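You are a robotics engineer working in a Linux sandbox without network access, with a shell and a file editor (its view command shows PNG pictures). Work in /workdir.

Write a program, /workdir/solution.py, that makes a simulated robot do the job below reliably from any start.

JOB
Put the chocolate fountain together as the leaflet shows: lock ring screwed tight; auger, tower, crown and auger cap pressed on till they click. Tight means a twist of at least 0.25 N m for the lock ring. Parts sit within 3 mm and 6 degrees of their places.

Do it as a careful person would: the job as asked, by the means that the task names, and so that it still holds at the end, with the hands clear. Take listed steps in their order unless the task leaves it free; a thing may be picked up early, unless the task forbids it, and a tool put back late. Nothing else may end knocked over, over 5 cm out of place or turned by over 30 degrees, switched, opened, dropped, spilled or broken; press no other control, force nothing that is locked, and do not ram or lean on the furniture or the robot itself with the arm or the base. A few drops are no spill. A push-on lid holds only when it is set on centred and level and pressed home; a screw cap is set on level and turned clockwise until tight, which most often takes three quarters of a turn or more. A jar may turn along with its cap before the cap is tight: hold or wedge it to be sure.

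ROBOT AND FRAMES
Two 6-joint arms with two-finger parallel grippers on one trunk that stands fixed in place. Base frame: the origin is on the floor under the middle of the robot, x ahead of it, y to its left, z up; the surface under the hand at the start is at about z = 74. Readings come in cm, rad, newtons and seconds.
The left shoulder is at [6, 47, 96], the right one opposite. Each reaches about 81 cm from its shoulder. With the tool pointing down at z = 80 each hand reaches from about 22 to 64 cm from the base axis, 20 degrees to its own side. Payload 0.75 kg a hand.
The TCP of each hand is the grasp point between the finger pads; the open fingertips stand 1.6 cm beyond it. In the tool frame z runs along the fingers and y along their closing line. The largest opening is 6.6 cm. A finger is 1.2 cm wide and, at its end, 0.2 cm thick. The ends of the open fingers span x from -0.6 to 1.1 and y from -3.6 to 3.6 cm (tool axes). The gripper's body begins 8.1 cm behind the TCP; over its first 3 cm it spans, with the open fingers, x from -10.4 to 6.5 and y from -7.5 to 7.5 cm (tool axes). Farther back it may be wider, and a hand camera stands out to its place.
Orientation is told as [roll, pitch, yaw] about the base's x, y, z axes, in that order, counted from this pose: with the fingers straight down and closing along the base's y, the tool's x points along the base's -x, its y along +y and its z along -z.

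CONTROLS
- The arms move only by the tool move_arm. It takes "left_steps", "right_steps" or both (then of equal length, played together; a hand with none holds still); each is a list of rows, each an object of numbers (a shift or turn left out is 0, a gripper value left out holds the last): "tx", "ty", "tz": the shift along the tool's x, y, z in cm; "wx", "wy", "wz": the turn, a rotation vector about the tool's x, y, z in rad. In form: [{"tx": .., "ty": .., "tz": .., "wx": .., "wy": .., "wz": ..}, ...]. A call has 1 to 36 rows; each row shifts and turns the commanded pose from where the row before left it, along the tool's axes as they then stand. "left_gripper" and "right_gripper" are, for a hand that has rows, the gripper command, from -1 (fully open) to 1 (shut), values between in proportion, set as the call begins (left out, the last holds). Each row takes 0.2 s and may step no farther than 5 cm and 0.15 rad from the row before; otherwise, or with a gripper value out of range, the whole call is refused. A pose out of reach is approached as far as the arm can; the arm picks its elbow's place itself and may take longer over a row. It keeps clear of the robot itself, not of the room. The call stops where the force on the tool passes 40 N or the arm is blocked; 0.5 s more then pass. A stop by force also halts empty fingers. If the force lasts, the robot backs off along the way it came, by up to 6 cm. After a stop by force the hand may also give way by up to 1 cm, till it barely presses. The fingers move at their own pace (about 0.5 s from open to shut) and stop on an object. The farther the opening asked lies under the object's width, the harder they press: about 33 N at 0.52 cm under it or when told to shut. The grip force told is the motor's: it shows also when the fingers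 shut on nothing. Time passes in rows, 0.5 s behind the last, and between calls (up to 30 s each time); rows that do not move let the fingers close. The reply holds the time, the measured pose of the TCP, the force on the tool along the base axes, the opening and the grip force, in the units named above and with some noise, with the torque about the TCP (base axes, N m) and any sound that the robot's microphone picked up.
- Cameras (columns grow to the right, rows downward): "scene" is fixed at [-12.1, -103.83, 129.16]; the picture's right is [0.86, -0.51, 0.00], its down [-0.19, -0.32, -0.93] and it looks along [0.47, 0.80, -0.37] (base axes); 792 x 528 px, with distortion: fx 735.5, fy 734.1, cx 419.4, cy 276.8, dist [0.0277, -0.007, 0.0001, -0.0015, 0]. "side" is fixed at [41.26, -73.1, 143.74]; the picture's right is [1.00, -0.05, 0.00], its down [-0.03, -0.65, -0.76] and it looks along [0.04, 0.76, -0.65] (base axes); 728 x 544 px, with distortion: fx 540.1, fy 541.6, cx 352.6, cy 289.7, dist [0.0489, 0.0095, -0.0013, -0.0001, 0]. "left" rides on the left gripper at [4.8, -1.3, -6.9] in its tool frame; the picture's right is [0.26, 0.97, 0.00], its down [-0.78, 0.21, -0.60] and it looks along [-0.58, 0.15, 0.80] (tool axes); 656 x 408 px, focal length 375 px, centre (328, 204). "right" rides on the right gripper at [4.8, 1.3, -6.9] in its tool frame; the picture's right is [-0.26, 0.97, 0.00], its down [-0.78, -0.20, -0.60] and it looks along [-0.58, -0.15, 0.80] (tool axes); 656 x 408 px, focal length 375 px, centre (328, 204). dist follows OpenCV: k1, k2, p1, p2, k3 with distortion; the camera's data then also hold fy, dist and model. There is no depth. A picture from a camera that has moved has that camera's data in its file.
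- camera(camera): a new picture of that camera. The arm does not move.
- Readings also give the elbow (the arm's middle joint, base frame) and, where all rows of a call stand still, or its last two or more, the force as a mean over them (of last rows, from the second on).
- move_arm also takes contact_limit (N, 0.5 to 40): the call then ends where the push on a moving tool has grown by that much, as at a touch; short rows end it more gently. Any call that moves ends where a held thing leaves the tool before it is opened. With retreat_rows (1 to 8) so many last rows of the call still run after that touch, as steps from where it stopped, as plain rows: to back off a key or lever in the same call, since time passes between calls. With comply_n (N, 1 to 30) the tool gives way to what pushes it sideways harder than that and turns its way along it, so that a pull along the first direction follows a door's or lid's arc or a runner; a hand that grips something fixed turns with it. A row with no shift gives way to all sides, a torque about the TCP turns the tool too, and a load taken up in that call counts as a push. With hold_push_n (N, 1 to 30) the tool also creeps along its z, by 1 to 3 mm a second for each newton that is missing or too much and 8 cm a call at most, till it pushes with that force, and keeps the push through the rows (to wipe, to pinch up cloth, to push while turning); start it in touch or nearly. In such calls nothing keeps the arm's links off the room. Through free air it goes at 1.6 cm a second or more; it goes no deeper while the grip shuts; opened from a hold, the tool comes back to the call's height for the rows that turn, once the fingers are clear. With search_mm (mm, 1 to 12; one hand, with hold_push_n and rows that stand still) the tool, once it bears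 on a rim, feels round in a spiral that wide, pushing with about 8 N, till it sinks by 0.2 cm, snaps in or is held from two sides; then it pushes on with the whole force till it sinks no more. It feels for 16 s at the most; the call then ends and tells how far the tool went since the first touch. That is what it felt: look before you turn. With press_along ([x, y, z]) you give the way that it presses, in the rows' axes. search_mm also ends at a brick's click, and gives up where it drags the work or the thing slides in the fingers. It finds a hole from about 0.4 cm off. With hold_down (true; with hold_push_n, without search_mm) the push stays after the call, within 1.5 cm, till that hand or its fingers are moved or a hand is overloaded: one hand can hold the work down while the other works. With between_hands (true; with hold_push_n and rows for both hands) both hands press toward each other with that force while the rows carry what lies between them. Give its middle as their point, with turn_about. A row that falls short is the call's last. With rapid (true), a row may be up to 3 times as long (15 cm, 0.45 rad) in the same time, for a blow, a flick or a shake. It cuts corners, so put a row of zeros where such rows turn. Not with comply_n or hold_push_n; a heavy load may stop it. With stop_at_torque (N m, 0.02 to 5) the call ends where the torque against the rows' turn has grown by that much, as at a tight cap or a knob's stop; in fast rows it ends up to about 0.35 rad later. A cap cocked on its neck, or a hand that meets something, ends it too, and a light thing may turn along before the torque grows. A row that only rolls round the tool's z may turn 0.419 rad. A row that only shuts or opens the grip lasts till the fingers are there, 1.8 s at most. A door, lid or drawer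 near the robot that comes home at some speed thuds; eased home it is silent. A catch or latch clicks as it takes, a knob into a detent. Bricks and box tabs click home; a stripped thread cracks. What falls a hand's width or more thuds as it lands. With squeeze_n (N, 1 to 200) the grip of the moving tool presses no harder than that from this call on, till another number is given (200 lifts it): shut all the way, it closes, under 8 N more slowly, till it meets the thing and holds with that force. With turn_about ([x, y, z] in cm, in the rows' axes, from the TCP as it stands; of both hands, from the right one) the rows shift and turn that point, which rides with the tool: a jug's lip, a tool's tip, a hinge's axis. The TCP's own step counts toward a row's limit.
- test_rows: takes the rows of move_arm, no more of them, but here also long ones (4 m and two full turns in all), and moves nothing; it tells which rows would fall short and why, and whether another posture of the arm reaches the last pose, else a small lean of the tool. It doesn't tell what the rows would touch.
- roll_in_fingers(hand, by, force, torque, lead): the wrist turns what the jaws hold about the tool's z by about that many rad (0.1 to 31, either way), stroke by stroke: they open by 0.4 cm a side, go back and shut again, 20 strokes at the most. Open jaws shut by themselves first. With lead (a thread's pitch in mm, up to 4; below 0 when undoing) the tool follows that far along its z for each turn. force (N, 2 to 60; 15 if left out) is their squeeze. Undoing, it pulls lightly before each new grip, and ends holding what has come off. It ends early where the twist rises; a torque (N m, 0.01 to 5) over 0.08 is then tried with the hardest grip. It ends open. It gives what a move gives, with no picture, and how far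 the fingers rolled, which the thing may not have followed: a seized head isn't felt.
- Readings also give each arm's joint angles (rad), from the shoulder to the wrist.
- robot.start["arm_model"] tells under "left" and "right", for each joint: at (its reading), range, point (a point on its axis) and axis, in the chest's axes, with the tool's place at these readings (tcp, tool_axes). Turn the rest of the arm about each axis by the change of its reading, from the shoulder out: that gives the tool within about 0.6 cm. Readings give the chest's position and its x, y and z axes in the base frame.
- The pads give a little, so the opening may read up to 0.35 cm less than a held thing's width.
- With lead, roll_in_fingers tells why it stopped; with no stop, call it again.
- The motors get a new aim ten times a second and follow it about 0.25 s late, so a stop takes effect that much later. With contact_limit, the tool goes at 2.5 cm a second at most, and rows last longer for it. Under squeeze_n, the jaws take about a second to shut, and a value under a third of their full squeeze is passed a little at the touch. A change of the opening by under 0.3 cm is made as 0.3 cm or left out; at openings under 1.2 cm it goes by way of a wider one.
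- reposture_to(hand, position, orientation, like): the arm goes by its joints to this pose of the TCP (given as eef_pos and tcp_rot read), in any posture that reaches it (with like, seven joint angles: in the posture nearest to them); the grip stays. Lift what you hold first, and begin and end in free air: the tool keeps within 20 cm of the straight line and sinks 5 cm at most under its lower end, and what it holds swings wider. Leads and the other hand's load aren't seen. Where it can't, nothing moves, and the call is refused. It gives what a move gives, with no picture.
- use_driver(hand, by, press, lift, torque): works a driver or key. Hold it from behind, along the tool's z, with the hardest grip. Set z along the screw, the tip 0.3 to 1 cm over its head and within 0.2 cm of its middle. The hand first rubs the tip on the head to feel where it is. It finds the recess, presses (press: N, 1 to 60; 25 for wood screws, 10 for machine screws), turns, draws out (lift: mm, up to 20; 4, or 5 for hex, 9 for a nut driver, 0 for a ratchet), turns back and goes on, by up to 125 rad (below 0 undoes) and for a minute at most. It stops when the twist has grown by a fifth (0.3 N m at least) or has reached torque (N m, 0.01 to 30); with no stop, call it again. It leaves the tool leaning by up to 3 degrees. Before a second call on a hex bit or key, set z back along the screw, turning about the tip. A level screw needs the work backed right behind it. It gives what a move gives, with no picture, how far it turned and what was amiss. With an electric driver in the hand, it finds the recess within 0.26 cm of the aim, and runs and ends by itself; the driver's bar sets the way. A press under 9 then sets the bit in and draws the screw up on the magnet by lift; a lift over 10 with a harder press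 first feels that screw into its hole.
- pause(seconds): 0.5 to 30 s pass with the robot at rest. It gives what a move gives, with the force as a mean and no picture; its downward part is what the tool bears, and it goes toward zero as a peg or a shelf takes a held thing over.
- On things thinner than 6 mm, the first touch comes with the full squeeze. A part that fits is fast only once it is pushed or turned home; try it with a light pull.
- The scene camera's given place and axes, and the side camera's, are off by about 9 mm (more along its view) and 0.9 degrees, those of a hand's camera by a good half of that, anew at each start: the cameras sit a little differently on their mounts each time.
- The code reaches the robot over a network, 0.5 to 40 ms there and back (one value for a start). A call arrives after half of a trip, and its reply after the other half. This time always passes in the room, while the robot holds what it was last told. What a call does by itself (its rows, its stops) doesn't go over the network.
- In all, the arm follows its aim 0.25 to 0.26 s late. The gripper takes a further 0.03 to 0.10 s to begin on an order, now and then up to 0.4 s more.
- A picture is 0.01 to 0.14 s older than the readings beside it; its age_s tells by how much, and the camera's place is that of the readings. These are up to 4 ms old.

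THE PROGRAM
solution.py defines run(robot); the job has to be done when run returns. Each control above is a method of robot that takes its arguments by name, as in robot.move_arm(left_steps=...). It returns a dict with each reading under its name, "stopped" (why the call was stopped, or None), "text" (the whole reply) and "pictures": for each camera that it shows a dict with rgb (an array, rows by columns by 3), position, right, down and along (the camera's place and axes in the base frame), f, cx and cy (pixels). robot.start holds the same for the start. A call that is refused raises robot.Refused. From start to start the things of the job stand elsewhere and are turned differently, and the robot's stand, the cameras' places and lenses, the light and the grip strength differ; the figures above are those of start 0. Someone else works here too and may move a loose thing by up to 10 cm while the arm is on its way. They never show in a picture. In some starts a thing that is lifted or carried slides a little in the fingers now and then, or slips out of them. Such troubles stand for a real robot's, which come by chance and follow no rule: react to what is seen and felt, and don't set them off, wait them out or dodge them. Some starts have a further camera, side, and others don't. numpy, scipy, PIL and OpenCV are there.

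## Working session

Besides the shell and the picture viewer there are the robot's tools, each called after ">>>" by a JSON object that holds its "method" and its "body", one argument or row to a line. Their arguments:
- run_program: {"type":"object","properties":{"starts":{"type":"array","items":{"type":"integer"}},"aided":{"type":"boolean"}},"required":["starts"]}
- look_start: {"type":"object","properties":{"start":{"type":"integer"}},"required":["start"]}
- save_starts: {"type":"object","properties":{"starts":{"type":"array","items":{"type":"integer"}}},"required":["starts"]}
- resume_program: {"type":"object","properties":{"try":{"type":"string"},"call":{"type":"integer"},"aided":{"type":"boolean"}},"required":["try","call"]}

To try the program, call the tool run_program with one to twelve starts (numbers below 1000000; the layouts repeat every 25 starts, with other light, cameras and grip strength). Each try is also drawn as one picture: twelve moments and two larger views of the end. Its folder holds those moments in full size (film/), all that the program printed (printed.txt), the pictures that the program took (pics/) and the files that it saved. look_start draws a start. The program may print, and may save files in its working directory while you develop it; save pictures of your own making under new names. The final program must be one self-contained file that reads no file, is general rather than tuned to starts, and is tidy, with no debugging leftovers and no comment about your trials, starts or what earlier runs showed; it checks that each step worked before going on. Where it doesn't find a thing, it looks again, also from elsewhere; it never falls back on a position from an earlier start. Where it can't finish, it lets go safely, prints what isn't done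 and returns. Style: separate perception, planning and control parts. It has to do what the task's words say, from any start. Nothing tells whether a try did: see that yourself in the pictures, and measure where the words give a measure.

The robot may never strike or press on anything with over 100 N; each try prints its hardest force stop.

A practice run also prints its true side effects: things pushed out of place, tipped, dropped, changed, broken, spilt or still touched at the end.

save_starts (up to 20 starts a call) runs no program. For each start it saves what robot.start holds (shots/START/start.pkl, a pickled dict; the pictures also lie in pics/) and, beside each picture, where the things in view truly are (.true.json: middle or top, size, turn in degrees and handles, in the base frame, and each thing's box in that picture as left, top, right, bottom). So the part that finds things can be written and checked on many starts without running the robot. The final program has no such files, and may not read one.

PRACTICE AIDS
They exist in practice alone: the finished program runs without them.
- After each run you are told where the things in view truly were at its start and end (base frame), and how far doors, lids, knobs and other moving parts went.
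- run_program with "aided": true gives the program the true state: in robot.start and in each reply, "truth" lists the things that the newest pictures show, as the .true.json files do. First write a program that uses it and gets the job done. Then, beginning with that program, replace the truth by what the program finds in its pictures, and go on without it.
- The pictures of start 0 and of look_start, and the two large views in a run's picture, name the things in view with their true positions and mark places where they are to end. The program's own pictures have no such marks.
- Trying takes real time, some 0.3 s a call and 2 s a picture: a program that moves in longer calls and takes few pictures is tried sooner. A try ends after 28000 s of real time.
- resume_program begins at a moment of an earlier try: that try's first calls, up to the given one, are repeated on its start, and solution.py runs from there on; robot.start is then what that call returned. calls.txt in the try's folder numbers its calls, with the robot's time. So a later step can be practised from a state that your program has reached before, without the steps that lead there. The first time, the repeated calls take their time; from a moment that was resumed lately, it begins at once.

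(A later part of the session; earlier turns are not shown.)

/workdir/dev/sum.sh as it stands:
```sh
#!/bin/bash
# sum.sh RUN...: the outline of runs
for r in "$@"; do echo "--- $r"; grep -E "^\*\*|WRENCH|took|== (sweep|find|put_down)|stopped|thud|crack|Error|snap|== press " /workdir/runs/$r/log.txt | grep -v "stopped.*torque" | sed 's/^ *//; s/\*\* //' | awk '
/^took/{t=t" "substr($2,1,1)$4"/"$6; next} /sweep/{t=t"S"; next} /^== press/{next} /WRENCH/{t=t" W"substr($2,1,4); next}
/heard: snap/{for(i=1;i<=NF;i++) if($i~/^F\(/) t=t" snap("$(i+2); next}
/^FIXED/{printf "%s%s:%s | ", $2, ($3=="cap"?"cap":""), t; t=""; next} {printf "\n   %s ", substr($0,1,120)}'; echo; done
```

>>> {"method": "run_program", "body": {
  "starts": [29,30,31,32,34,35,36,38,39,52],
  "aided": true
}}

```text
start 29: the program ran to its end; ended at 665 s after 636 calls; force stops 0; side effects: none; picture: runs/028_start29/film.png
truly, at the start (base frame, cm): fountain base middle [38.0, 5.5, 79.0], turned -49.0 degrees; fountain basin middle [36.9, 29.4, 76.0], turned 87.0 degrees; sealing ring middle [69.3, 25.7, 74.4], turned 39.0 degrees; large tier middle [36.4, -14.0, 75.8], turned 89.0 degrees; medium tier middle [59.8, -7.2, 75.5], turned 95.0 degrees; small tier middle [48.5, -27.4, 75.3], turned 11.0 degrees; lock ring middle [63.0, 7.7, 74.7], turned 53.0 degrees; auger middle [55.4, 42.5, 82.8], turned 70.0 degrees; fountain tower middle [62.1, -32.7, 76.2], turned -73.0 degrees; fountain crown middle [35.0, -26.7, 75.3], turned 60.0 degrees; auger cap middle [52.9, 24.4, 74.9], turned 31.0 degrees; basket slat middle [43.5, -45.7, 76.4], turned 0.0 degrees; basket slat middle [43.5, -48.9, 76.4], turned 0.0 degrees; auger block middle [55.4, 42.5, 74.9], turned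 -110.0 degrees
truly, at the end (base frame, cm): fountain base middle [38.0, 5.5, 79.0], turned -52.0 degrees; fountain basin middle [37.9, 5.5, 82.2], turned 53.0 degrees; sealing ring middle [38.0, 5.5, 81.0], turned -7.0 degrees; large tier middle [38.0, 5.6, 86.5], turned -3.0 degrees; medium tier middle [38.1, 5.5, 90.2], turned 120.0 degrees; small tier middle [38.0, 5.5, 93.7], turned 41.0 degrees; lock ring middle [38.0, 5.5, 82.1], turned 21.0 degrees; auger middle [38.0, 5.5, 90.9], turned 29.0 degrees; fountain tower middle [38.0, 5.5, 89.6], turned -127.0 degrees; fountain crown middle [38.0, 5.5, 96.7], turned 73.0 degrees; auger cap middle [38.0, 5.5, 99.1], turned 17.0 degrees; basket slat middle [43.5, -45.7, 76.4], turned 0.0 degrees; basket slat middle [43.5, -48.9, 76.4], turned 0.0 degrees; basket slat middle [43.5, -52.1, 76.4], turned 0.0 degrees; slat block middle [43.5, -50.5, 74.9], turned -90.0 degrees; basket slat middle [43.5, -55.3, 76.4], turned 0.0 degrees
The fountain is put together.

start 30: the program ran to its end; ended at 715 s after 668 calls; force stops 0; side effects: none; picture: runs/028_start30/film.png
truly, at the start (base frame, cm): fountain base middle [38.4, 12.4, 79.0], turned 105.0 degrees; fountain basin middle [36.8, 37.6, 76.0], turned 99.0 degrees; sealing ring middle [48.9, 58.2, 74.4], turned 177.0 degrees; large tier middle [37.0, -8.2, 75.8], turned 97.0 degrees; medium tier middle [60.1, -13.7, 75.5], turned -48.0 degrees; small tier middle [32.1, -31.9, 75.3], turned -102.0 degrees; lock ring middle [31.0, 53.0, 74.7], turned -132.0 degrees; auger middle [52.5, 39.9, 82.8], turned 53.0 degrees; fountain tower middle [54.5, -33.7, 76.2], turned 3.0 degrees; fountain crown middle [34.7, -21.5, 75.3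], turned -105.0 degrees; auger cap middle [50.6, 51.1, 74.9], turned 17.0 degrees; auger block middle [52.5, 39.9, 74.9], turned -127.0 degrees; fountain leaflet middle [73.9, 20.8, 87.3], turned -81.0 degrees
truly, at the end (base frame, cm): fountain base middle [38.4, 12.5, 79.0], turned 104.0 degrees; fountain basin middle [38.4, 12.6, 82.2], turned 87.0 degrees; sealing ring middle [38.5, 12.5, 81.0], turned 126.0 degrees; large tier middle [38.5, 12.5, 86.5], turned 113.0 degrees; medium tier middle [38.4, 12.6, 90.2], turned -17.0 degrees; small tier middle [38.4, 12.6, 93.7], turned -117.0 degrees; lock ring middle [38.4, 12.5, 82.1], turned 175.0 degrees; auger middle [38.4, 12.5, 90.9], turned 21.0 degrees; fountain tower middle [38.4, 12.5, 89.6], turned -128.0 degrees; fountain crown middle [38.4, 12.5, 96.7], turned -104.0 degrees; auger cap middle [38.4, 12.5, 99.1], turned -18.0 degrees; basket slat middle [43.5, -40.7, 76.4], turned 0.0 degrees; basket slat middle [43.5, -43.9, 76.4], turned 0.0 degrees; basket slat middle [43.5, -47.1, 76.4], turned 0.0 degrees; basket slat middle [43.5, -50.3, 76.4], turned 0.0 degrees; slat block middle [43.5, -45.5, 74.9], turned -90.0 degrees
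basin: the basin is not where it was
The fountain is put together.

start 31: the program ran to its end; ended at 685 s after 656 calls; force stops 0; side effects: none; picture: runs/028_start31/film.png
truly, at the start (base frame, cm): fountain base middle [47.0, 7.0, 79.0], turned -136.0 degrees; fountain basin middle [36.9, 31.9, 76.0], turned 83.0 degrees; sealing ring middle [71.8, 35.3, 74.4], turned -30.0 degrees; large tier middle [30.8, -19.3, 75.8], turned 10.0 degrees; medium tier middle [58.1, -12.7, 75.5], turned -3.0 degrees; small tier middle [31.9, -35.5, 75.3], turned 80.0 degrees; lock ring middle [52.6, 23.8, 74.7], turned -146.0 degrees; auger middle [52.9, 45.7, 82.8], turned 80.0 degrees; fountain tower middle [49.1, -33.0, 76.2], turned 28.0 degrees; fountain crown middle [62.8, -26.1, 75.3], turned 66.0 degrees; auger cap middle [61.7, 35.2, 74.9], turned 45.0 degrees; auger block middle [52.9, 45.7, 74.9], turned -100.0 degrees; basket slat middle [43.5, -45.7, 76.4], turned 0.0 degrees
truly, at the end (base frame, cm): fountain base middle [46.9, 7.1, 79.0], turned -136.0 degrees; fountain basin middle [46.8, 7.1, 82.2], turned 73.0 degrees; sealing ring middle [46.9, 7.1, 81.0], turned -55.0 degrees; large tier middle [46.8, 7.1, 86.5], turned -101.0 degrees; medium tier middle [47.0, 7.1, 90.2], turned 18.0 degrees; small tier middle [46.9, 7.1, 93.7], turned 166.0 degrees; lock ring middle [46.9, 7.1, 82.1], turned -152.0 degrees; auger middle [46.9, 7.1, 90.9], turned 36.0 degrees; fountain tower middle [46.9, 7.1, 89.6], turned -128.0 degrees; fountain crown middle [46.9, 7.1, 96.7], turned 98.0 degrees; auger cap middle [46.9, 7.1, 99.1], turned 16.0 degrees; basket slat middle [43.5, -45.7, 76.4], turned 0.0 degrees; basket slat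 middle [43.5, -48.9, 76.4], turned 0.0 degrees; basket slat middle [43.5, -52.1, 76.4], turned 0.0 degrees; slat block middle [43.5, -50.5, 74.9], turned -90.0 degrees; basket slat middle [43.5, -55.3, 76.4], turned 0.0 degrees
small tier: the small tier has slipped out of the fingers
The fountain is put together.

start 32: the program ran to its end; ended at 675 s after 634 calls; force stops 0; side effects: none; picture: runs/028_start32/film.png
truly, at the start (base frame, cm): fountain base middle [42.2, 5.5, 79.0], turned 175.0 degrees; fountain basin middle [38.0, 26.1, 76.0], turned 92.0 degrees; sealing ring middle [56.7, 9.6, 74.4], turned -48.0 degrees; large tier middle [36.4, -17.1, 75.8], turned 62.0 degrees; medium tier middle [54.3, -15.0, 75.5], turned -18.0 degrees; small tier middle [68.7, -25.1, 75.3], turned 151.0 degrees; lock ring middle [35.3, 41.1, 74.7], turned -176.0 degrees; auger middle [46.9, 45.0, 82.8], turned 64.0 degrees; fountain tower middle [39.8, -38.6, 76.2], turned 7.0 degrees; fountain crown middle [56.4, -0.2, 75.3], turned -61.0 degrees; auger cap middle [59.9, 40.3, 74.9], turned -166.0 degrees; basket slat middle [43.5, -45.7, 76.4], turned 0.0 degrees; basket slat middle [43.5, -48.9, 76.4], turned 0.0 degrees
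truly, at the end (base frame, cm): fountain base middle [42.2, 5.5, 79.0], turned 176.0 degrees; fountain basin middle [42.2, 5.4, 82.2], turned 69.0 degrees; sealing ring middle [42.2, 5.5, 81.0], turned -5.0 degrees; large tier middle [42.3, 5.5, 86.5], turned 42.0 degrees; medium tier middle [42.2, 5.6, 90.2], turned 7.0 degrees; small tier middle [42.2, 5.6, 93.7], turned -170.0 degrees; lock ring middle [42.2, 5.5, 82.1], turned 119.0 degrees; auger middle [42.2, 5.5, 90.9], turned 13.0 degrees; fountain tower middle [42.2, 5.5, 89.6], turned -108.0 degrees; fountain crown middle [42.2, 5.5, 96.7], turned -80.0 degrees; auger cap middle [42.2, 5.5, 99.1], turned 151.0 degrees; basket slat middle [43.5, -45.7, 76.4], turned 0.0 degrees; basket slat middle [43.5, -48.9, 76.4], turned 0.0 degrees; basket slat middle [43.5, -52.1, 76.4], turned 0.0 degrees; slat block middle [43.5, -50.5, 74.9], turned -90.0 degrees; basket slat middle [43.5, -55.3, 76.4], turned 0.0 degrees
The fountain is put together.

start 34: the program ran to its end; ended at 658 s after 623 calls; force stops 0; side effects: none; picture: runs/028_start34/film.png
truly, at the start (base frame, cm): fountain base middle [37.4, 6.7, 79.0], turned 160.0 degrees; fountain basin middle [37.1, 28.0, 76.0], turned 86.0 degrees; sealing ring middle [53.6, 18.4, 74.4], turned -156.0 degrees; large tier middle [35.3, -15.9, 75.8], turned 78.0 degrees; medium tier middle [55.3, 0.2, 75.5], turned 1.0 degrees; small tier middle [36.4, -37.3, 75.3], turned 94.0 degrees; lock ring middle [69.5, 30.5, 74.7], turned 72.0 degrees; auger middle [61.9, 40.8, 82.8], turned 77.0 degrees; fountain tower middle [58.5, -35.8, 76.2], turned 15.0 degrees; fountain crown middle [55.6, -21.7, 75.3], turned -104.0 degrees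; auger cap middle [43.7, 47.9, 74.9], turned 20.0 degrees
truly, at the end (base frame, cm): fountain base middle [37.1, 6.9, 79.0], turned 159.0 degrees; fountain basin middle [37.2, 7.0, 82.2], turned 69.0 degrees; sealing ring middle [37.2, 6.9, 81.0], turned -178.0 degrees; large tier middle [37.2, 6.9, 86.5], turned 67.0 degrees; medium tier middle [37.1, 6.9, 90.2], turned 2.0 degrees; small tier middle [37.1, 6.9, 93.7], turned -111.0 degrees; lock ring middle [37.1, 6.9, 82.1], turned -1.0 degrees; auger middle [37.1, 6.9, 90.9], turned 43.0 degrees; fountain tower middle [37.1, 6.9, 89.6], turned -130.0 degrees; fountain crown middle [37.1, 6.9, 96.7], turned -71.0 degrees; auger cap middle [37.1, 6.9, 99.1], turned -39.0 degrees; basket slat middle [43.5, -45.7, 76.4], turned 0.0 degrees; basket slat middle [43.5, -48.9, 76.4], turned 0.0 degrees; basket slat middle [43.5, -52.1, 76.4], turned 0.0 degrees; slat block middle [43.5, -50.5, 74.9], turned -90.0 degrees; basket slat middle [43.5, -55.3, 76.4], turned 0.0 degrees
The fountain is put together.

start 35: the program ran to its end; ended at 704 s after 650 calls; force stops 0; side effects: none; picture: runs/028_start35/film.png
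truly, at the start (base frame, cm): fountain base middle [35.3, 7.7, 79.0], turned 136.0 degrees; fountain basin middle [36.5, 31.8, 76.0], turned 179.0 degrees; sealing ring middle [51.1, 14.2, 74.4], turned -135.0 degrees; large tier middle [35.2, -13.4, 75.8], turned 96.0 degrees; medium tier middle [56.6, -10.5, 75.5], turned 174.0 degrees; small tier middle [36.4, -35.0, 75.3], turned -137.0 degrees; lock ring middle [53.5, 3.5, 74.7], turned -149.0 degrees; auger middle [55.4, 39.4, 82.8], turned 90.0 degrees; fountain tower middle [55.1, -34.1, 76.2], turned 78.0 degrees; fountain crown middle [67.5, -26.4, 75.3], turned -133.0 degrees; auger cap middle [60.1, 12.0, 74.9], turned -177.0 degrees; auger block middle [55.4, 39.4, 74.9], turned -90.0 degrees; basket slat middle [43.5, -45.7, 76.4], turned 0.0 degrees; basket slat middle [43.5, -48.9, 76.4], turned 0.0 degrees
truly, at the end (base frame, cm): fountain base middle [35.2, 7.8, 79.0], turned 137.0 degrees; fountain basin middle [35.2, 7.8, 82.2], turned 152.0 degrees; sealing ring middle [35.3, 7.8, 81.0], turned -82.0 degrees; large tier middle [35.2, 7.8, 86.5], turned 98.0 degrees; medium tier middle [35.2, 7.8, 90.2], turned -155.0 degrees; small tier middle [35.2, 7.8, 93.7], turned -88.0 degrees; lock ring middle [35.2, 7.8, 82.1], turned -135.0 degrees; auger middle [35.2, 7.8, 90.9], turned 51.0 degrees; fountain tower middle [35.2, 7.8, 89.6], turned -117.0 degrees; fountain crown middle [35.2, 7.8, 96.7], turned -86.0 degrees; auger cap middle [35.2, 7.8, 99.1], turned 158.0 degrees; basket slat middle [43.5, -45.7, 76.4], turned 0.0 degrees; basket slat middle [43.5, -48.9, 76.4], turned 0.0 degrees; basket slat middle [43.5, -52.1, 76.4], turned 0.0 degrees; slat block middle [43.5, -50.5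, 74.9], turned -90.0 degrees; basket slat middle [43.5, -55.3, 76.4], turned 0.0 degrees
large tier: the large tier has slipped out of the fingers
The fountain is put together.

start 36: the program ran to its end; ended at 717 s after 729 calls; force stops 0; side effects: none; picture: runs/028_start36/film.png
truly, at the start (base frame, cm): fountain base middle [53.0, 0.8, 79.0], turned 2.0 degrees; fountain basin middle [36.6, 33.7, 76.0], turned -174.0 degrees; sealing ring middle [32.3, 14.4, 74.4], turned 178.0 degrees; large tier middle [34.7, 1.6, 75.8], turned 82.0 degrees; medium tier middle [50.6, -16.2, 75.5], turned -70.0 degrees; small tier middle [42.7, -34.5, 75.3], turned 161.0 degrees; lock ring middle [51.2, 26.1, 74.7], turned -26.0 degrees; auger middle [53.2, 34.3, 82.8], turned 86.0 degrees; fountain tower middle [36.0, -20.9, 76.2], turned -112.0 degrees; fountain crown middle [59.0, -31.8, 75.3], turned 166.0 degrees; auger cap middle [53.9, 12.0, 74.9], turned -154.0 degrees; basket slat middle [43.5, -45.7, 76.4], turned 0.0 degrees; basket slat middle [43.5, -48.9, 76.4], turned 0.0 degrees
truly, at the end (base frame, cm): fountain base middle [52.8, 0.7, 79.0], turned 0.0 degrees; fountain basin middle [52.8, 0.7, 82.2], turned 167.0 degrees; sealing ring middle [52.9, 0.7, 81.0], turned -137.0 degrees; large tier middle [52.9, 0.8, 86.5], turned 54.0 degrees; medium tier middle [52.9, 0.8, 90.2], turned -53.0 degrees; small tier middle [52.8, 0.7, 93.7], turned -154.0 degrees; lock ring middle [52.8, 0.7, 82.1], turned -116.0 degrees; auger middle [52.8, 0.7, 90.9], turned 57.0 degrees; fountain tower middle [52.8, 0.7, 89.6], turned -124.0 degrees; fountain crown middle [52.8, 0.7, 96.7], turned -150.0 degrees; auger cap middle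 [52.8, 0.7, 99.1], turned -114.0 degrees; basket slat middle [43.5, -45.7, 76.4], turned 0.0 degrees; basket slat middle [43.5, -48.9, 76.4], turned 0.0 degrees; basket slat middle [43.5, -52.1, 76.4], turned 0.0 degrees; slat block middle [43.5, -50.5, 74.9], turned -90.0 degrees; basket slat middle [43.5, -55.3, 76.4], turned 0.0 degrees
The fountain is put together.

start 38: the program ran to its end; ended at 750 s after 698 calls; force stops 0; side effects: none; picture: runs/028_start38/film.png
truly, at the start (base frame, cm): fountain base middle [42.1, 5.6, 79.0], turned 57.0 degrees; fountain basin middle [36.7, 32.6, 76.0], turned -96.0 degrees; sealing ring middle [62.9, 44.7, 74.4], turned 74.0 degrees; large tier middle [34.5, -14.8, 75.8], turned 90.0 degrees; medium tier middle [50.3, -13.9, 75.5], turned 91.0 degrees; small tier middle [36.1, -32.6, 75.3], turned -157.0 degrees; lock ring middle [70.9, 33.3, 74.7], turned 150.0 degrees; auger middle [54.4, 34.8, 82.8], turned 111.0 degrees; fountain tower middle [52.1, -26.6, 76.2], turned 134.0 degrees; fountain crown middle [62.7, -39.0, 75.3], turned -99.0 degrees; auger cap middle [46.8, 49.4, 74.9], turned 60.0 degrees; auger block middle [54.4, 34.8, 74.9], turned -69.0 degrees
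truly, at the end (base frame, cm): fountain base middle [42.1, 5.6, 79.0], turned 58.0 degrees; fountain basin middle [42.2, 5.7, 82.2], turned -111.0 degrees; sealing ring middle [42.2, 5.7, 81.0], turned 8.0 degrees; large tier middle [42.2, 5.6, 86.5], turned 55.0 degrees; medium tier middle [42.1, 5.7, 90.2], turned 91.0 degrees; small tier middle [42.1, 5.7, 93.7], turned -146.0 degrees; lock ring middle [42.1, 5.6, 82.1], turned 96.0 degrees; auger middle [42.1, 5.6, 90.9], turned 75.0 degrees; fountain tower middle [42.1, 5.6, 89.6], turned 174.0 degrees; fountain crown middle [42.1, 5.6, 96.7], turned 16.0 degrees; auger cap middle [42.1, 5.6, 99.1], turned 20.0 degrees; basket slat middle [43.5, -45.7, 76.4], turned 0.0 degrees; basket slat middle [43.5, -48.9, 76.4], turned 0.0 degrees; basket slat middle [43.5, -52.1, 76.4], turned 0.0 degrees; slat block middle [43.5, -50.5, 74.9], turned -90.0 degrees; basket slat middle [43.5, -55.3, 76.4], turned 0.0 degrees
sealing ring: the sealing ring is not where it was
tower: the tower has slipped out of the fingers
The fountain is put together.

start 39: the program ran to its end; ended at 728 s after 690 calls; force stops 0; side effects: none; picture: runs/028_start39/film.png
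truly, at the start (base frame, cm): fountain base middle [41.1, 5.9, 79.0], turned -172.0 degrees; fountain basin middle [36.6, 31.6, 76.0], turned 82.0 degrees; sealing ring middle [31.1, 49.4, 74.4], turned -8.0 degrees; large tier middle [35.5, -12.3, 75.8], turned 88.0 degrees; medium tier middle [53.2, -14.4, 75.5], turned -121.0 degrees; small tier middle [34.7, -28.1, 75.3], turned 108.0 degrees; lock ring middle [53.4, 22.9, 74.7], turned -97.0 degrees; auger middle [60.3, 37.2, 82.8], turned 75.0 degrees; fountain tower middle [36.0, -38.8, 76.2], turned -163.0 degrees; fountain crown middle [53.9, -31.3, 75.3], turned 16.0 degrees; auger cap middle [51.3, 39.1, 74.9], turned -39.0 degrees; auger block middle [60.3, 37.2, 74.9], turned -105.0 degrees
truly, at the end (base frame, cm): fountain base middle [41.0, 6.0, 79.0], turned -173.0 degrees; fountain basin middle [41.0, 5.9, 82.2], turned 57.0 degrees; sealing ring middle [41.0, 6.0, 81.0], turned -72.0 degrees; large tier middle [41.0, 6.1, 86.5], turned 67.0 degrees; medium tier middle [40.9, 6.1, 90.2], turned -91.0 degrees; small tier middle [41.0, 6.1, 93.7], turned 103.0 degrees; lock ring middle [41.0, 6.0, 82.1], turned -148.0 degrees; auger middle [41.0, 6.0, 90.9], turned 31.0 degrees; fountain tower middle [41.0, 6.0, 89.6], turned -125.0 degrees; fountain crown middle [41.0, 6.0, 96.7], turned 53.0 degrees; auger cap middle [41.0, 6.0, 99.1], turned -83.0 degrees; basket slat middle [43.5, -45.7, 76.4], turned 0.0 degrees; basket slat middle [43.5, -48.9, 76.4], turned 0.0 degrees; basket slat middle [43.5, -52.1, 76.4], turned 0.0 degrees; slat block middle [43.5, -50.5, 74.9], turned -90.0 degrees; basket slat middle [43.5, -55.3, 76.4], turned 0.0 degrees
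tower: the tower is not where it was
crown: the crown has slipped out of the fingers
The fountain is put together.

start 52: the program ran to its end; ended at 738 s after 707 calls; force stops 1, the hardest at 40 N; side effects: none; picture: runs/028_start52/film.png
truly, at the start (base frame, cm): fountain base middle [50.9, 5.9, 79.0], turned -73.0 degrees; fountain basin middle [35.6, 42.9, 76.0], turned 106.0 degrees; sealing ring middle [61.5, 29.4, 74.4], turned 16.0 degrees; large tier middle [32.0, -18.6, 75.8], turned -5.0 degrees; medium tier middle [49.9, -22.0, 75.5], turned 55.0 degrees; small tier middle [33.7, -32.8, 75.3], turned -150.0 degrees; lock ring middle [51.9, 30.4, 74.7], turned 143.0 degrees; auger middle [51.2, 41.9, 82.8], turned 85.0 degrees; fountain tower middle [64.9, -39.4, 76.2], turned 144.0 degrees; fountain crown middle [34.0, 5.7, 75.3], turned 24.0 degrees; auger cap middle [48.4, 20.0, 74.9], turned 36.0 degrees; basket slat middle [43.5, -45.7, 76.4], turned 0.0 degrees
truly, at the end (base frame, cm): fountain base middle [50.6, 6.4, 79.0], turned -71.0 degrees; fountain basin middle [50.6, 6.5, 82.2], turned 59.0 degrees; sealing ring middle [50.7, 6.5, 81.0], turned -6.0 degrees; large tier middle [50.7, 6.5, 86.5], turned -121.0 degrees; medium tier middle [50.7, 6.5, 90.2], turned 84.0 degrees; small tier middle [50.7, 6.5, 93.7], turned -23.0 degrees; lock ring middle [50.6, 6.4, 82.1], turned 77.0 degrees; auger middle [50.6, 6.4, 90.9], turned 43.0 degrees; fountain tower middle [50.6, 6.4, 89.6], turned -129.0 degrees; fountain crown middle [50.6, 6.4, 96.7], turned 38.0 degrees; auger cap middle [50.6, 6.4, 99.1], turned 24.0 degrees; basket slat middle [43.5, -45.7, 76.4], turned 0.0 degrees; basket slat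 middle [43.5, -48.9, 76.4], turned 0.0 degrees; basket slat middle [43.5, -52.1, 76.4], turned 0.0 degrees; slat block middle [43.5, -50.5, 74.9], turned -90.0 degrees; basket slat middle [43.5, -55.3, 76.4], turned 0.0 degrees
medium tier: the right hand has lost its load
small tier: the small tier is not seen between the fingers
small tier: the right hand has lost its load
The fountain is put together.
```

```bash
cd /workdir/runs; for r in 028_start{31,35,38,39,52}; do echo "-- $r"; grep -B7 "left the tool" $r/log.txt | grep -v settled | cut -c1-130; done; cd ../dev; ./sum.sh 028_start{30,36,52} | cut -c1-400
```

```text
-- 028_start31
  #470 t=508.2 move r1 (31.97 -34.72 76.94) F(1 1 -2) T0.06 w 5.7 0.0
    took right tilt 50 cost 0.4
  #471 t=509.6 move r1 (32.02 -34.74 76.99) F(0 0 0) T0.14 w 3.6 32.7
== bring small tier
  #472 t=511.1 move r5 (31.95 -34.83 81.97) F(4 4 -5) T0.02 w 3.6 32.9
  #473 P206 r small tier:0.84/253 
  #474 t=513.9 repo r0 (39.15 -18.28 88.00) F(-0 -2 1) T0.03 w 0.0 25.4 stopped (right hand): the held thing left the tool; the co
-- 028_start35
    took right tilt 55 cost 0.4
  #370 t=438.0 move r1 (34.77 -13.31 78.43) F(-3 -3 3) T0.12 w 4.93 30.2
== bring large tier
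  #371 t=439.6 move r5 (34.73 -13.46 83.29) F(4 2 -6) T0.04 w 4.93 30.3
  #372 P154 r large tier:0.75/240 
REFUSED reposture_to it found no way there; nothing moved
  #373 t=442.1 repo r0 (42.28 -8.56 94.75) F(-1 1 2) T-0.01 w 0.0 21.4 heard: thud stopped (right hand): the held thing left the t
-- 028_start38
  #319 t=391.1 move r1 (52.16 -27.37 76.21) F(-1 -1 -1) T0.00 w 6.2 0.1
    took right tilt 65 cost 0.5
  #320 t=392.5 move r1 (52.26 -27.21 76.22) F(-1 -2 -0) T0.10 w 4.06 32.6
== bring tower
  #321 t=394.1 move r5 (52.16 -27.22 80.82) F(3 2 -6) T0.03 w 4.06 33.0
  #322 P124 r tower:0.89/336 
  #323 t=396.5 repo r0 (52.85 -23.37 83.47) F(8 7 -2) T0.05 w 0.0 25.8 stopped (right hand): the held thing left the tool; the com
-- 028_start39
    took right tilt 45 cost 0.1
  #551 t=600.9 move r1 (53.77 -32.26 76.83) F(-2 -0 1) T-0.02 w 5.26 32.9
== bring crown
  #552 t=602.5 move r5 (53.72 -32.09 81.61) F(5 2 -5) T-0.06 w 5.26 32.9
  #553 P232 r crown:0.80/402 
REFUSED reposture_to it found no way there; nothing moved
REFUSED reposture_to it found no way there; nothing moved
  #554 t=604.7 repo r0 (54.79 -20.24 88.52) F(-0 -0 0) T0.07 w 0.0 25.5 heard: thud stopped (right hand): the held thing left the 
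-- 028_start52
  #459 P187 r medium tier:0.72/337 
  #460 t=498.6 move r1 (49.13 -20.63 77.42) F(0 1 -2) T0.03 w 6.57 0.0
  #461 t=499.3 move r1 (49.11 -20.69 77.35) F(0 0 -1) T-0.01 w 6.57 0.1
    took right tilt 55 cost 0.2
  #462 t=500.7 move r1 (49.12 -20.71 77.35) F(1 -1 1) T0.03 w 4.26 28.2
== bring medium tier
  #463 t=503.0 move r5 (49.16 -20.82 82.35) F(-1 0 1) T-0.07 w 0.0 21.2 stopped in row 5 (right hand): the held thing left the too
--
  #574 P237 r small tier:0.72/239 
  #575 P238 r small tier:0.72/239 auger:0.93/29 
  #576 P239 l medium tier:0.87/105 small tier:0.78/104 tower:0.94/65 
    > small tier mid(-0.21 -0.11 21.64) foot(-0.21 -0.11) lean(0.3 -0.2) TRUE(-0.2 0.1 21.6) tilt 0 yaw -10.0 baseyaw -71.0
  #577 t=615.0 move r1 (50.38 6.84 99.12) F(2 2 3) T0.02 w 3.56 27.8
  #578 t=615.7 move r1 (50.44 6.63 98.66) F(-1 -2 1) T0.03 w 3.56 27.6
  #579 t=616.4 move r1 (50.49 6.75 98.83) F(4 5 0) T-0.06 w 3.56 27.7
  #580 t=617.4 move r1 (50.39 6.75 98.73) F(2 2 -1) T0.05 w 0.66 28.4 stopped in row 1 (right hand): the held thing left the tool;
--- 028_start30

   SAID basin: the basin is not where it was 
   == find basin basin: l10/0.0 | sealing: l16/0.0 | lock: l0/0.0 l0/1.2 W0.55 | auger: l75/0.0 snap(22) | tower: r-75/2.2S snap(19) | large: r55/0.6 | medium: r50/0.1 | small: r45/1.1 | crown: r45/0.2S l12/0.1 snap(17) | augercap: l20/0.0 l12/0.1 snap(25) | 
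   SAID The fountain is put together. 
--- 028_start36
basin: l30/0.0 | sealing: l24/1.2 | lock: l24/0.4 l30/4.8 W0.01 W0.84 | auger: l60/0.0 snap(19) | tower: r-75/0.8 snap(14) | large: r55/0.4 | medium: r50/0.1 | small: r45/0.1 | crown: r45/0.1 l36/1.2 snap(18) | augercap: l40/0.3S l36/1.3 snap(17) | 
   SAID The fountain is put together. 
--- 028_start52
basin: l10/0.0 | sealing: l16/0.0S | lock: l16/0.1 l16/2.9 W0.49 | auger: l90/0.0 snap(21) | tower: r65/0.6 snap(19) | large: r55/0.9 | 
   #463 t=503.0 move r5 (49.16 -20.82 82.35) F(-1 0 1) T-0.07 w 0.0 21.2 stopped in row 5 (right hand): the held thing left 
   SAID medium tier: the right hand has lost its load 
   == find medium tier medium: r55/0.2 r50/1.6S | 
   #532 t=573.1 move r1 (34.72 -32.21 77.96) F(1 1 -1) T0.04 w 4.03 0.0 stopped in row 1 (right hand): the force on the too 
   SAID small tier: the small tier is not seen between the fingers 
   == find small tier 
   #580 t=617.4 move r1 (50.39 6.75 98.73) F(2 2 -1) T0.05 w 0.66 28.4 stopped in row 1 (right hand): the held thing left t 
   SAID small tier: the right hand has lost its load 
   == find small tier small: r50/0.8 r50/3.4 | crown: l30/0.0 l20/0.6 snap(21) | augercap: l40/0.0S l28/0.7 snap(17) | 
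   SAID The fountain is put together. 
```

```bash
cd /workdir/runs; sed -n '/== mount medium tier/,/== mount crown/p' 028_start52/log.txt | grep -v "settled True\|move [lr]1 .*[0-9]$" | cut -c1-165 | awk 'NR<45 || /small tier/{f=1} NR==45{f=0} /== mount small/{g=1} NR<45||g' | head -130
```

```text
== mount medium tier
== take medium tier
  #450 t=490.8 repo l0 (28.36 39.85 105.97) F(-2 -1 -4) T0.07 w 6.53 0.0
  #452 t=492.9 repo r0 (45.66 -8.09 92.93) F(5 7 -1) T-0.06 w 6.57 0.0
  #453 t=494.5 repo r0 (44.73 -23.08 80.74) F(2 1 2) T0.02 w 6.57 0.1
  #454 P185 r medium tier:0.80/199 
  #455 t=495.7 move r3 (47.08 -21.69 78.83) F(-5 -2 3) T-0.03 w 6.57 0.0
  #456 P186 r medium tier:0.73/259 
  #458 t=497.7 move r3 (49.00 -20.64 77.28) F(-4 -2 3) T-0.07 w 6.57 0.0
  #459 P187 r medium tier:0.72/337 
    took right tilt 55 cost 0.2
== bring medium tier
  #463 t=503.0 move r5 (49.16 -20.82 82.35) F(-1 0 1) T-0.07 w 0.0 21.2 stopped in row 5 (right hand): the held thing left the tool; the commanded pose is now the me
** SAID medium tier: the right hand has lost its load
== free_hands medium tier
  #465 t=505.9 move r6 (45.32 -23.27 86.61) F(5 2 -4) T-0.07 w 6.4 0.0
== mount medium tier
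== find medium tier
  #467 t=510.1 repo r0 (44.23 -25.36 102.47) F(-10 -6 -4) T0.08 w 6.4 0.1
  #468 P188 r 
  #470 t=512.7 repo r0 (42.47 -26.66 93.11) F(7 5 -0) T0.06 w 6.4 0.1
  #471 P189 r medium tier:0.95/173 
== take medium tier
  #472 t=516.4 repo r0 (45.37 -23.17 81.26) F(0 3 2) T0.01 w 6.4 0.0
  #473 P190 r medium tier:0.88/213 
  #474 t=517.6 move r3 (47.69 -21.99 78.95) F(-4 -2 3) T-0.01 w 6.4 0.2
  #475 P191 r medium tier:0.75/262 
  #476 t=518.9 move r3 (49.33 -20.98 77.25) F(-6 -2 3) T-0.03 w 6.4 0.1
  #477 P192 r medium tier:0.75/336 
    took right tilt 50 cost 1.6
== bring medium tier
  #481 t=523.5 move r5 (49.53 -21.10 82.31) F(4 4 -5) T0.01 w 4.22 27.8
  #482 P193 r medium tier:0.77/266 
  #483 t=526.0 repo r0 (44.24 -1.27 107.65) F(1 -1 -5) T0.08 w 4.22 27.5
  #484 t=527.4 repo r0 (50.47 6.58 105.61) F(-8 -11 -4) T-0.05 w 4.22 26.6
  #485 P194 r medium tier:0.70/266 (disturbed) 
  #486 P195 l basin:0.83/35 
    > medium tier mid(-0.08 0.09 27.89) foot(-0.04 0.14) lean(-1.4 -1.7) TRUE(0.0 0.2 27.9) tilt 2 yaw 85.0 baseyaw -71.0
== watch left 2.327725847806737
  #487 t=529.9 repo l0 (53.07 17.70 99.66) F(-11 4 -2) T0.02 w 6.53 0.1
  #488 P196 r medium tier:0.64/208 
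  #489 P197 l basin:0.71/94 large tier:0.80/110 medium tier:0.89/85 (disturbed) tower:0.86/221 auger:0.84/45 
    > medium tier mid(-0.04 0.15 28.05) foot(-0.02 0.15) lean(-0.6 -0.0) TRUE(0.0 0.2 27.9) tilt 2 yaw 85.0 baseyaw -71.0
  #490 t=531.4 move r2 (50.35 6.54 103.70) F(11 15 3) T-0.04 w 4.22 27.9
== mount small tier
== take small tier
  #523 t=564.8 repo l0 (28.41 39.85 105.99) F(-2 -1 -4) T0.06 w 6.53 0.1
  #525 t=568.6 repo r0 (37.81 -24.13 92.54) F(5 6 -2) T0.06 w 5.71 0.0
  #526 t=569.7 repo r0 (34.80 -27.82 81.93) F(2 1 3) T0.03 w 5.71 0.1
  #527 P216 r small tier:0.89/193 
  #528 t=570.9 move r3 (34.74 -30.23 79.56) F(2 2 3) T-0.04 w 5.71 0.2
  #529 P217 r small tier:0.85/257 
  #530 t=572.2 move r3 (34.73 -32.16 77.91) F(0 1 3) T0.01 w 5.71 0.1
  #531 P218 r small tier:0.81/333 
    took right tilt 50 cost 0.8
  #532 t=573.1 move r1 (34.72 -32.21 77.96) F(1 1 -1) T0.04 w 4.03 0.0 stopped in row 1 (right hand): the force on the tool passed its limit at 40 N (the readings ar
== bring small tier
  #533 t=574.6 move r5 (34.90 -32.14 83.62) F(4 4 -3) T0.03 w 4.03 0.0
  #534 P219 r small tier:0.52/287 NOT ['small tier']
  #535 P220 r small tier:0.42/281 NOT ['small tier']
  #536 P221 r small tier:0.44/288 NOT ['small tier']
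  #537 t=576.6 move r5 (35.33 -31.91 78.91) F(-3 -3 12) T0.03 w 4.03 0.1
== let_go small tier
  #539 t=579.0 move r5 (35.37 -27.25 83.37) F(-0 -2 -4) T0.05 w 5.71 0.2
** SAID small tier: the small tier is not seen between the fingers
== free_hands small tier
  #540 t=580.8 move r6 (35.09 -22.68 87.75) F(-4 -7 1) T0.02 w 5.71 0.0
== mount small tier
== find small tier
  #542 t=584.4 repo r0 (33.78 -33.27 103.12) F(6 4 1) T-0.07 w 6.6 0.0
  #543 P222 r 
small tier spotted 0.54:0.76/117   #544 t=586.5 repo r0 (25.36 -37.47 92.77) F(5 1 1) T0.10 w 6.6 0.1
  #545 P223 r small tier:0.98/156 
== take small tier
  #547 t=591.3 repo r0 (33.83 -27.88 81.86) F(-4 -6 2) T0.07 w 5.71 0.0
  #548 P224 r small tier:0.90/187 
  #549 t=592.6 move r3 (33.82 -30.37 79.57) F(1 3 2) T-0.05 w 5.71 0.0
  #550 P225 r small tier:0.83/256 
  #551 t=593.8 move r3 (33.88 -32.17 77.91) F(1 2 2) T-0.05 w 5.71 0.1
  #552 P226 r small tier:0.81/335 
    took right tilt 50 cost 3.4
== bring small tier
  #554 t=597.3 move r5 (33.79 -32.46 83.01) F(4 4 -5) T0.05 w 3.6 27.5
  #555 P227 r small tier:0.77/264 
  #556 t=600.8 repo r0 (43.77 -0.83 109.12) F(-6 -8 -4) T-0.06 w 3.56 28.0
  #557 t=602.1 repo r0 (50.46 6.91 105.47) F(-10 -13 -4) T0.03 w 3.56 27.9
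  #558 P228 r small tier:0.68/260 
  #559 P229 l basin:0.76/34 
    > small tier mid(-0.17 0.17 27.97) foot(-0.18 0.17) lean(0.1 0.1) TRUE(0.0 0.4 28.1) tilt 0 yaw -10.0 baseyaw -71.0
== watch left 2.306357659318803
  #560 t=604.6 repo l0 (53.28 18.82 99.92) F(-11 3 -1) T0.00 w 6.53 0.1
  #561 P230 r small tier:0.67/220 
  #562 P231 l medium tier:0.85/108 small tier:0.80/164 tower:0.82/136 auger:0.91/43 
    > small tier mid(-0.13 0.15 28.09) foot(-0.13 0.16) lean(0.0 -0.4) TRUE(0.0 0.3 28.1) tilt 0 yaw -10.0 baseyaw -71.0
  #563 t=606.0 move r2 (50.44 6.92 103.45) F(11 15 2) T-0.06 w 3.56 27.6
  #564 P232 r small tier:0.68/226 
  #565 P233 l medium tier:0.93/108 small tier:0.71/89 tower:0.82/136 auger:0.95/39 
    > small tier mid(-0.13 0.12 25.99) foot(-0.13 0.11) lean(-0.1 0.3) TRUE(0.0 0.3 26.1) tilt 1 yaw -9.0 baseyaw -71.0
== thread small tier tower 12.13 0.05
== watch left 0.7500863936205276
  #566 t=609.1 repo l0 (40.79 14.71 100.58) F(5 -6 -0) T0.05 w 6.53 0.0
  #567 P234 r small tier:0.69/261 
  #568 P235 l medium tier:0.91/109 small tier:0.73/90 tower:0.90/135 auger:0.93/43 
    > small tier mid(-0.12 0.11 26.01) foot(-0.12 0.10) lean(0.0 0.4) TRUE(0.0 0.3 26.1) tilt 1 yaw -9.0 baseyaw -71.0
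  #571 t=612.3 move r3 (50.29 6.72 101.30) F(11 13 2) T0.01 w 3.56 27.7
  #572 P236 r small tier:0.72/259 
  #573 t=613.5 move r3 (50.21 6.78 99.05) F(-2 -0 2) T-0.04 w 3.56 27.9
  #574 P237 r small tier:0.72/239 
  #575 P238 r small tier:0.72/239 auger:0.93/29 
  #576 P239 l medium tier:0.87/105 small tier:0.78/104 tower:0.94/65 
    > small tier mid(-0.21 -0.11 21.64) foot(-0.21 -0.11) lean(0.3 -0.2) TRUE(-0.2 0.1 21.6) tilt 0 yaw -10.0 baseyaw -71.0
  #580 t=617.4 move r1 (50.39 6.75 98.73) F(2 2 -1) T0.05 w 0.66 28.4 stopped in row 1 (right hand): the held thing left the tool; the commanded pose is now the meas
** SAID small tier: the right hand has lost its load
== free_hands small tier
  #582 t=620.0 move r5 (47.76 3.20 104.59) F(9 9 1) T0.09 w 5.78 0.1
== mount small tier
== find small tier
  #583 t=622.4 repo r0 (27.82 -40.72 106.09) F(4 2 3) T-0.09 w 5.78 0.2
  #584 t=624.7 repo l0 (41.86 14.21 100.37) F(-8 8 -3) T0.08 w 6.53 0.0
  #585 P240 l basin:0.89/186 large tier:0.98/60 medium tier:0.45/152 tower:0.58/136 auger cap:1.00/31 auger:0.94/34 NOT ['medium tier']
small tier on fountain:0.85/150   #586 t=626.8 repo l0 (41.00 15.05 108.51) F(6 -8 3) T0.05 w 6.53 0.1
  #587 P241 l basin:0.67/98 large tier:1.00/31 medium tier:0.90/49 small tier:0.88/113 tower:0.84/51 auger:0.87/47 
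** FIXED small tier (0.12 -0.01 -0.04 -0.77 -0.88 -0.00)  TRUE(0.1 0.1 18.4) tilt 0 yaw -23.0 baseyaw -71.0 t 626.8
== mount crown
```

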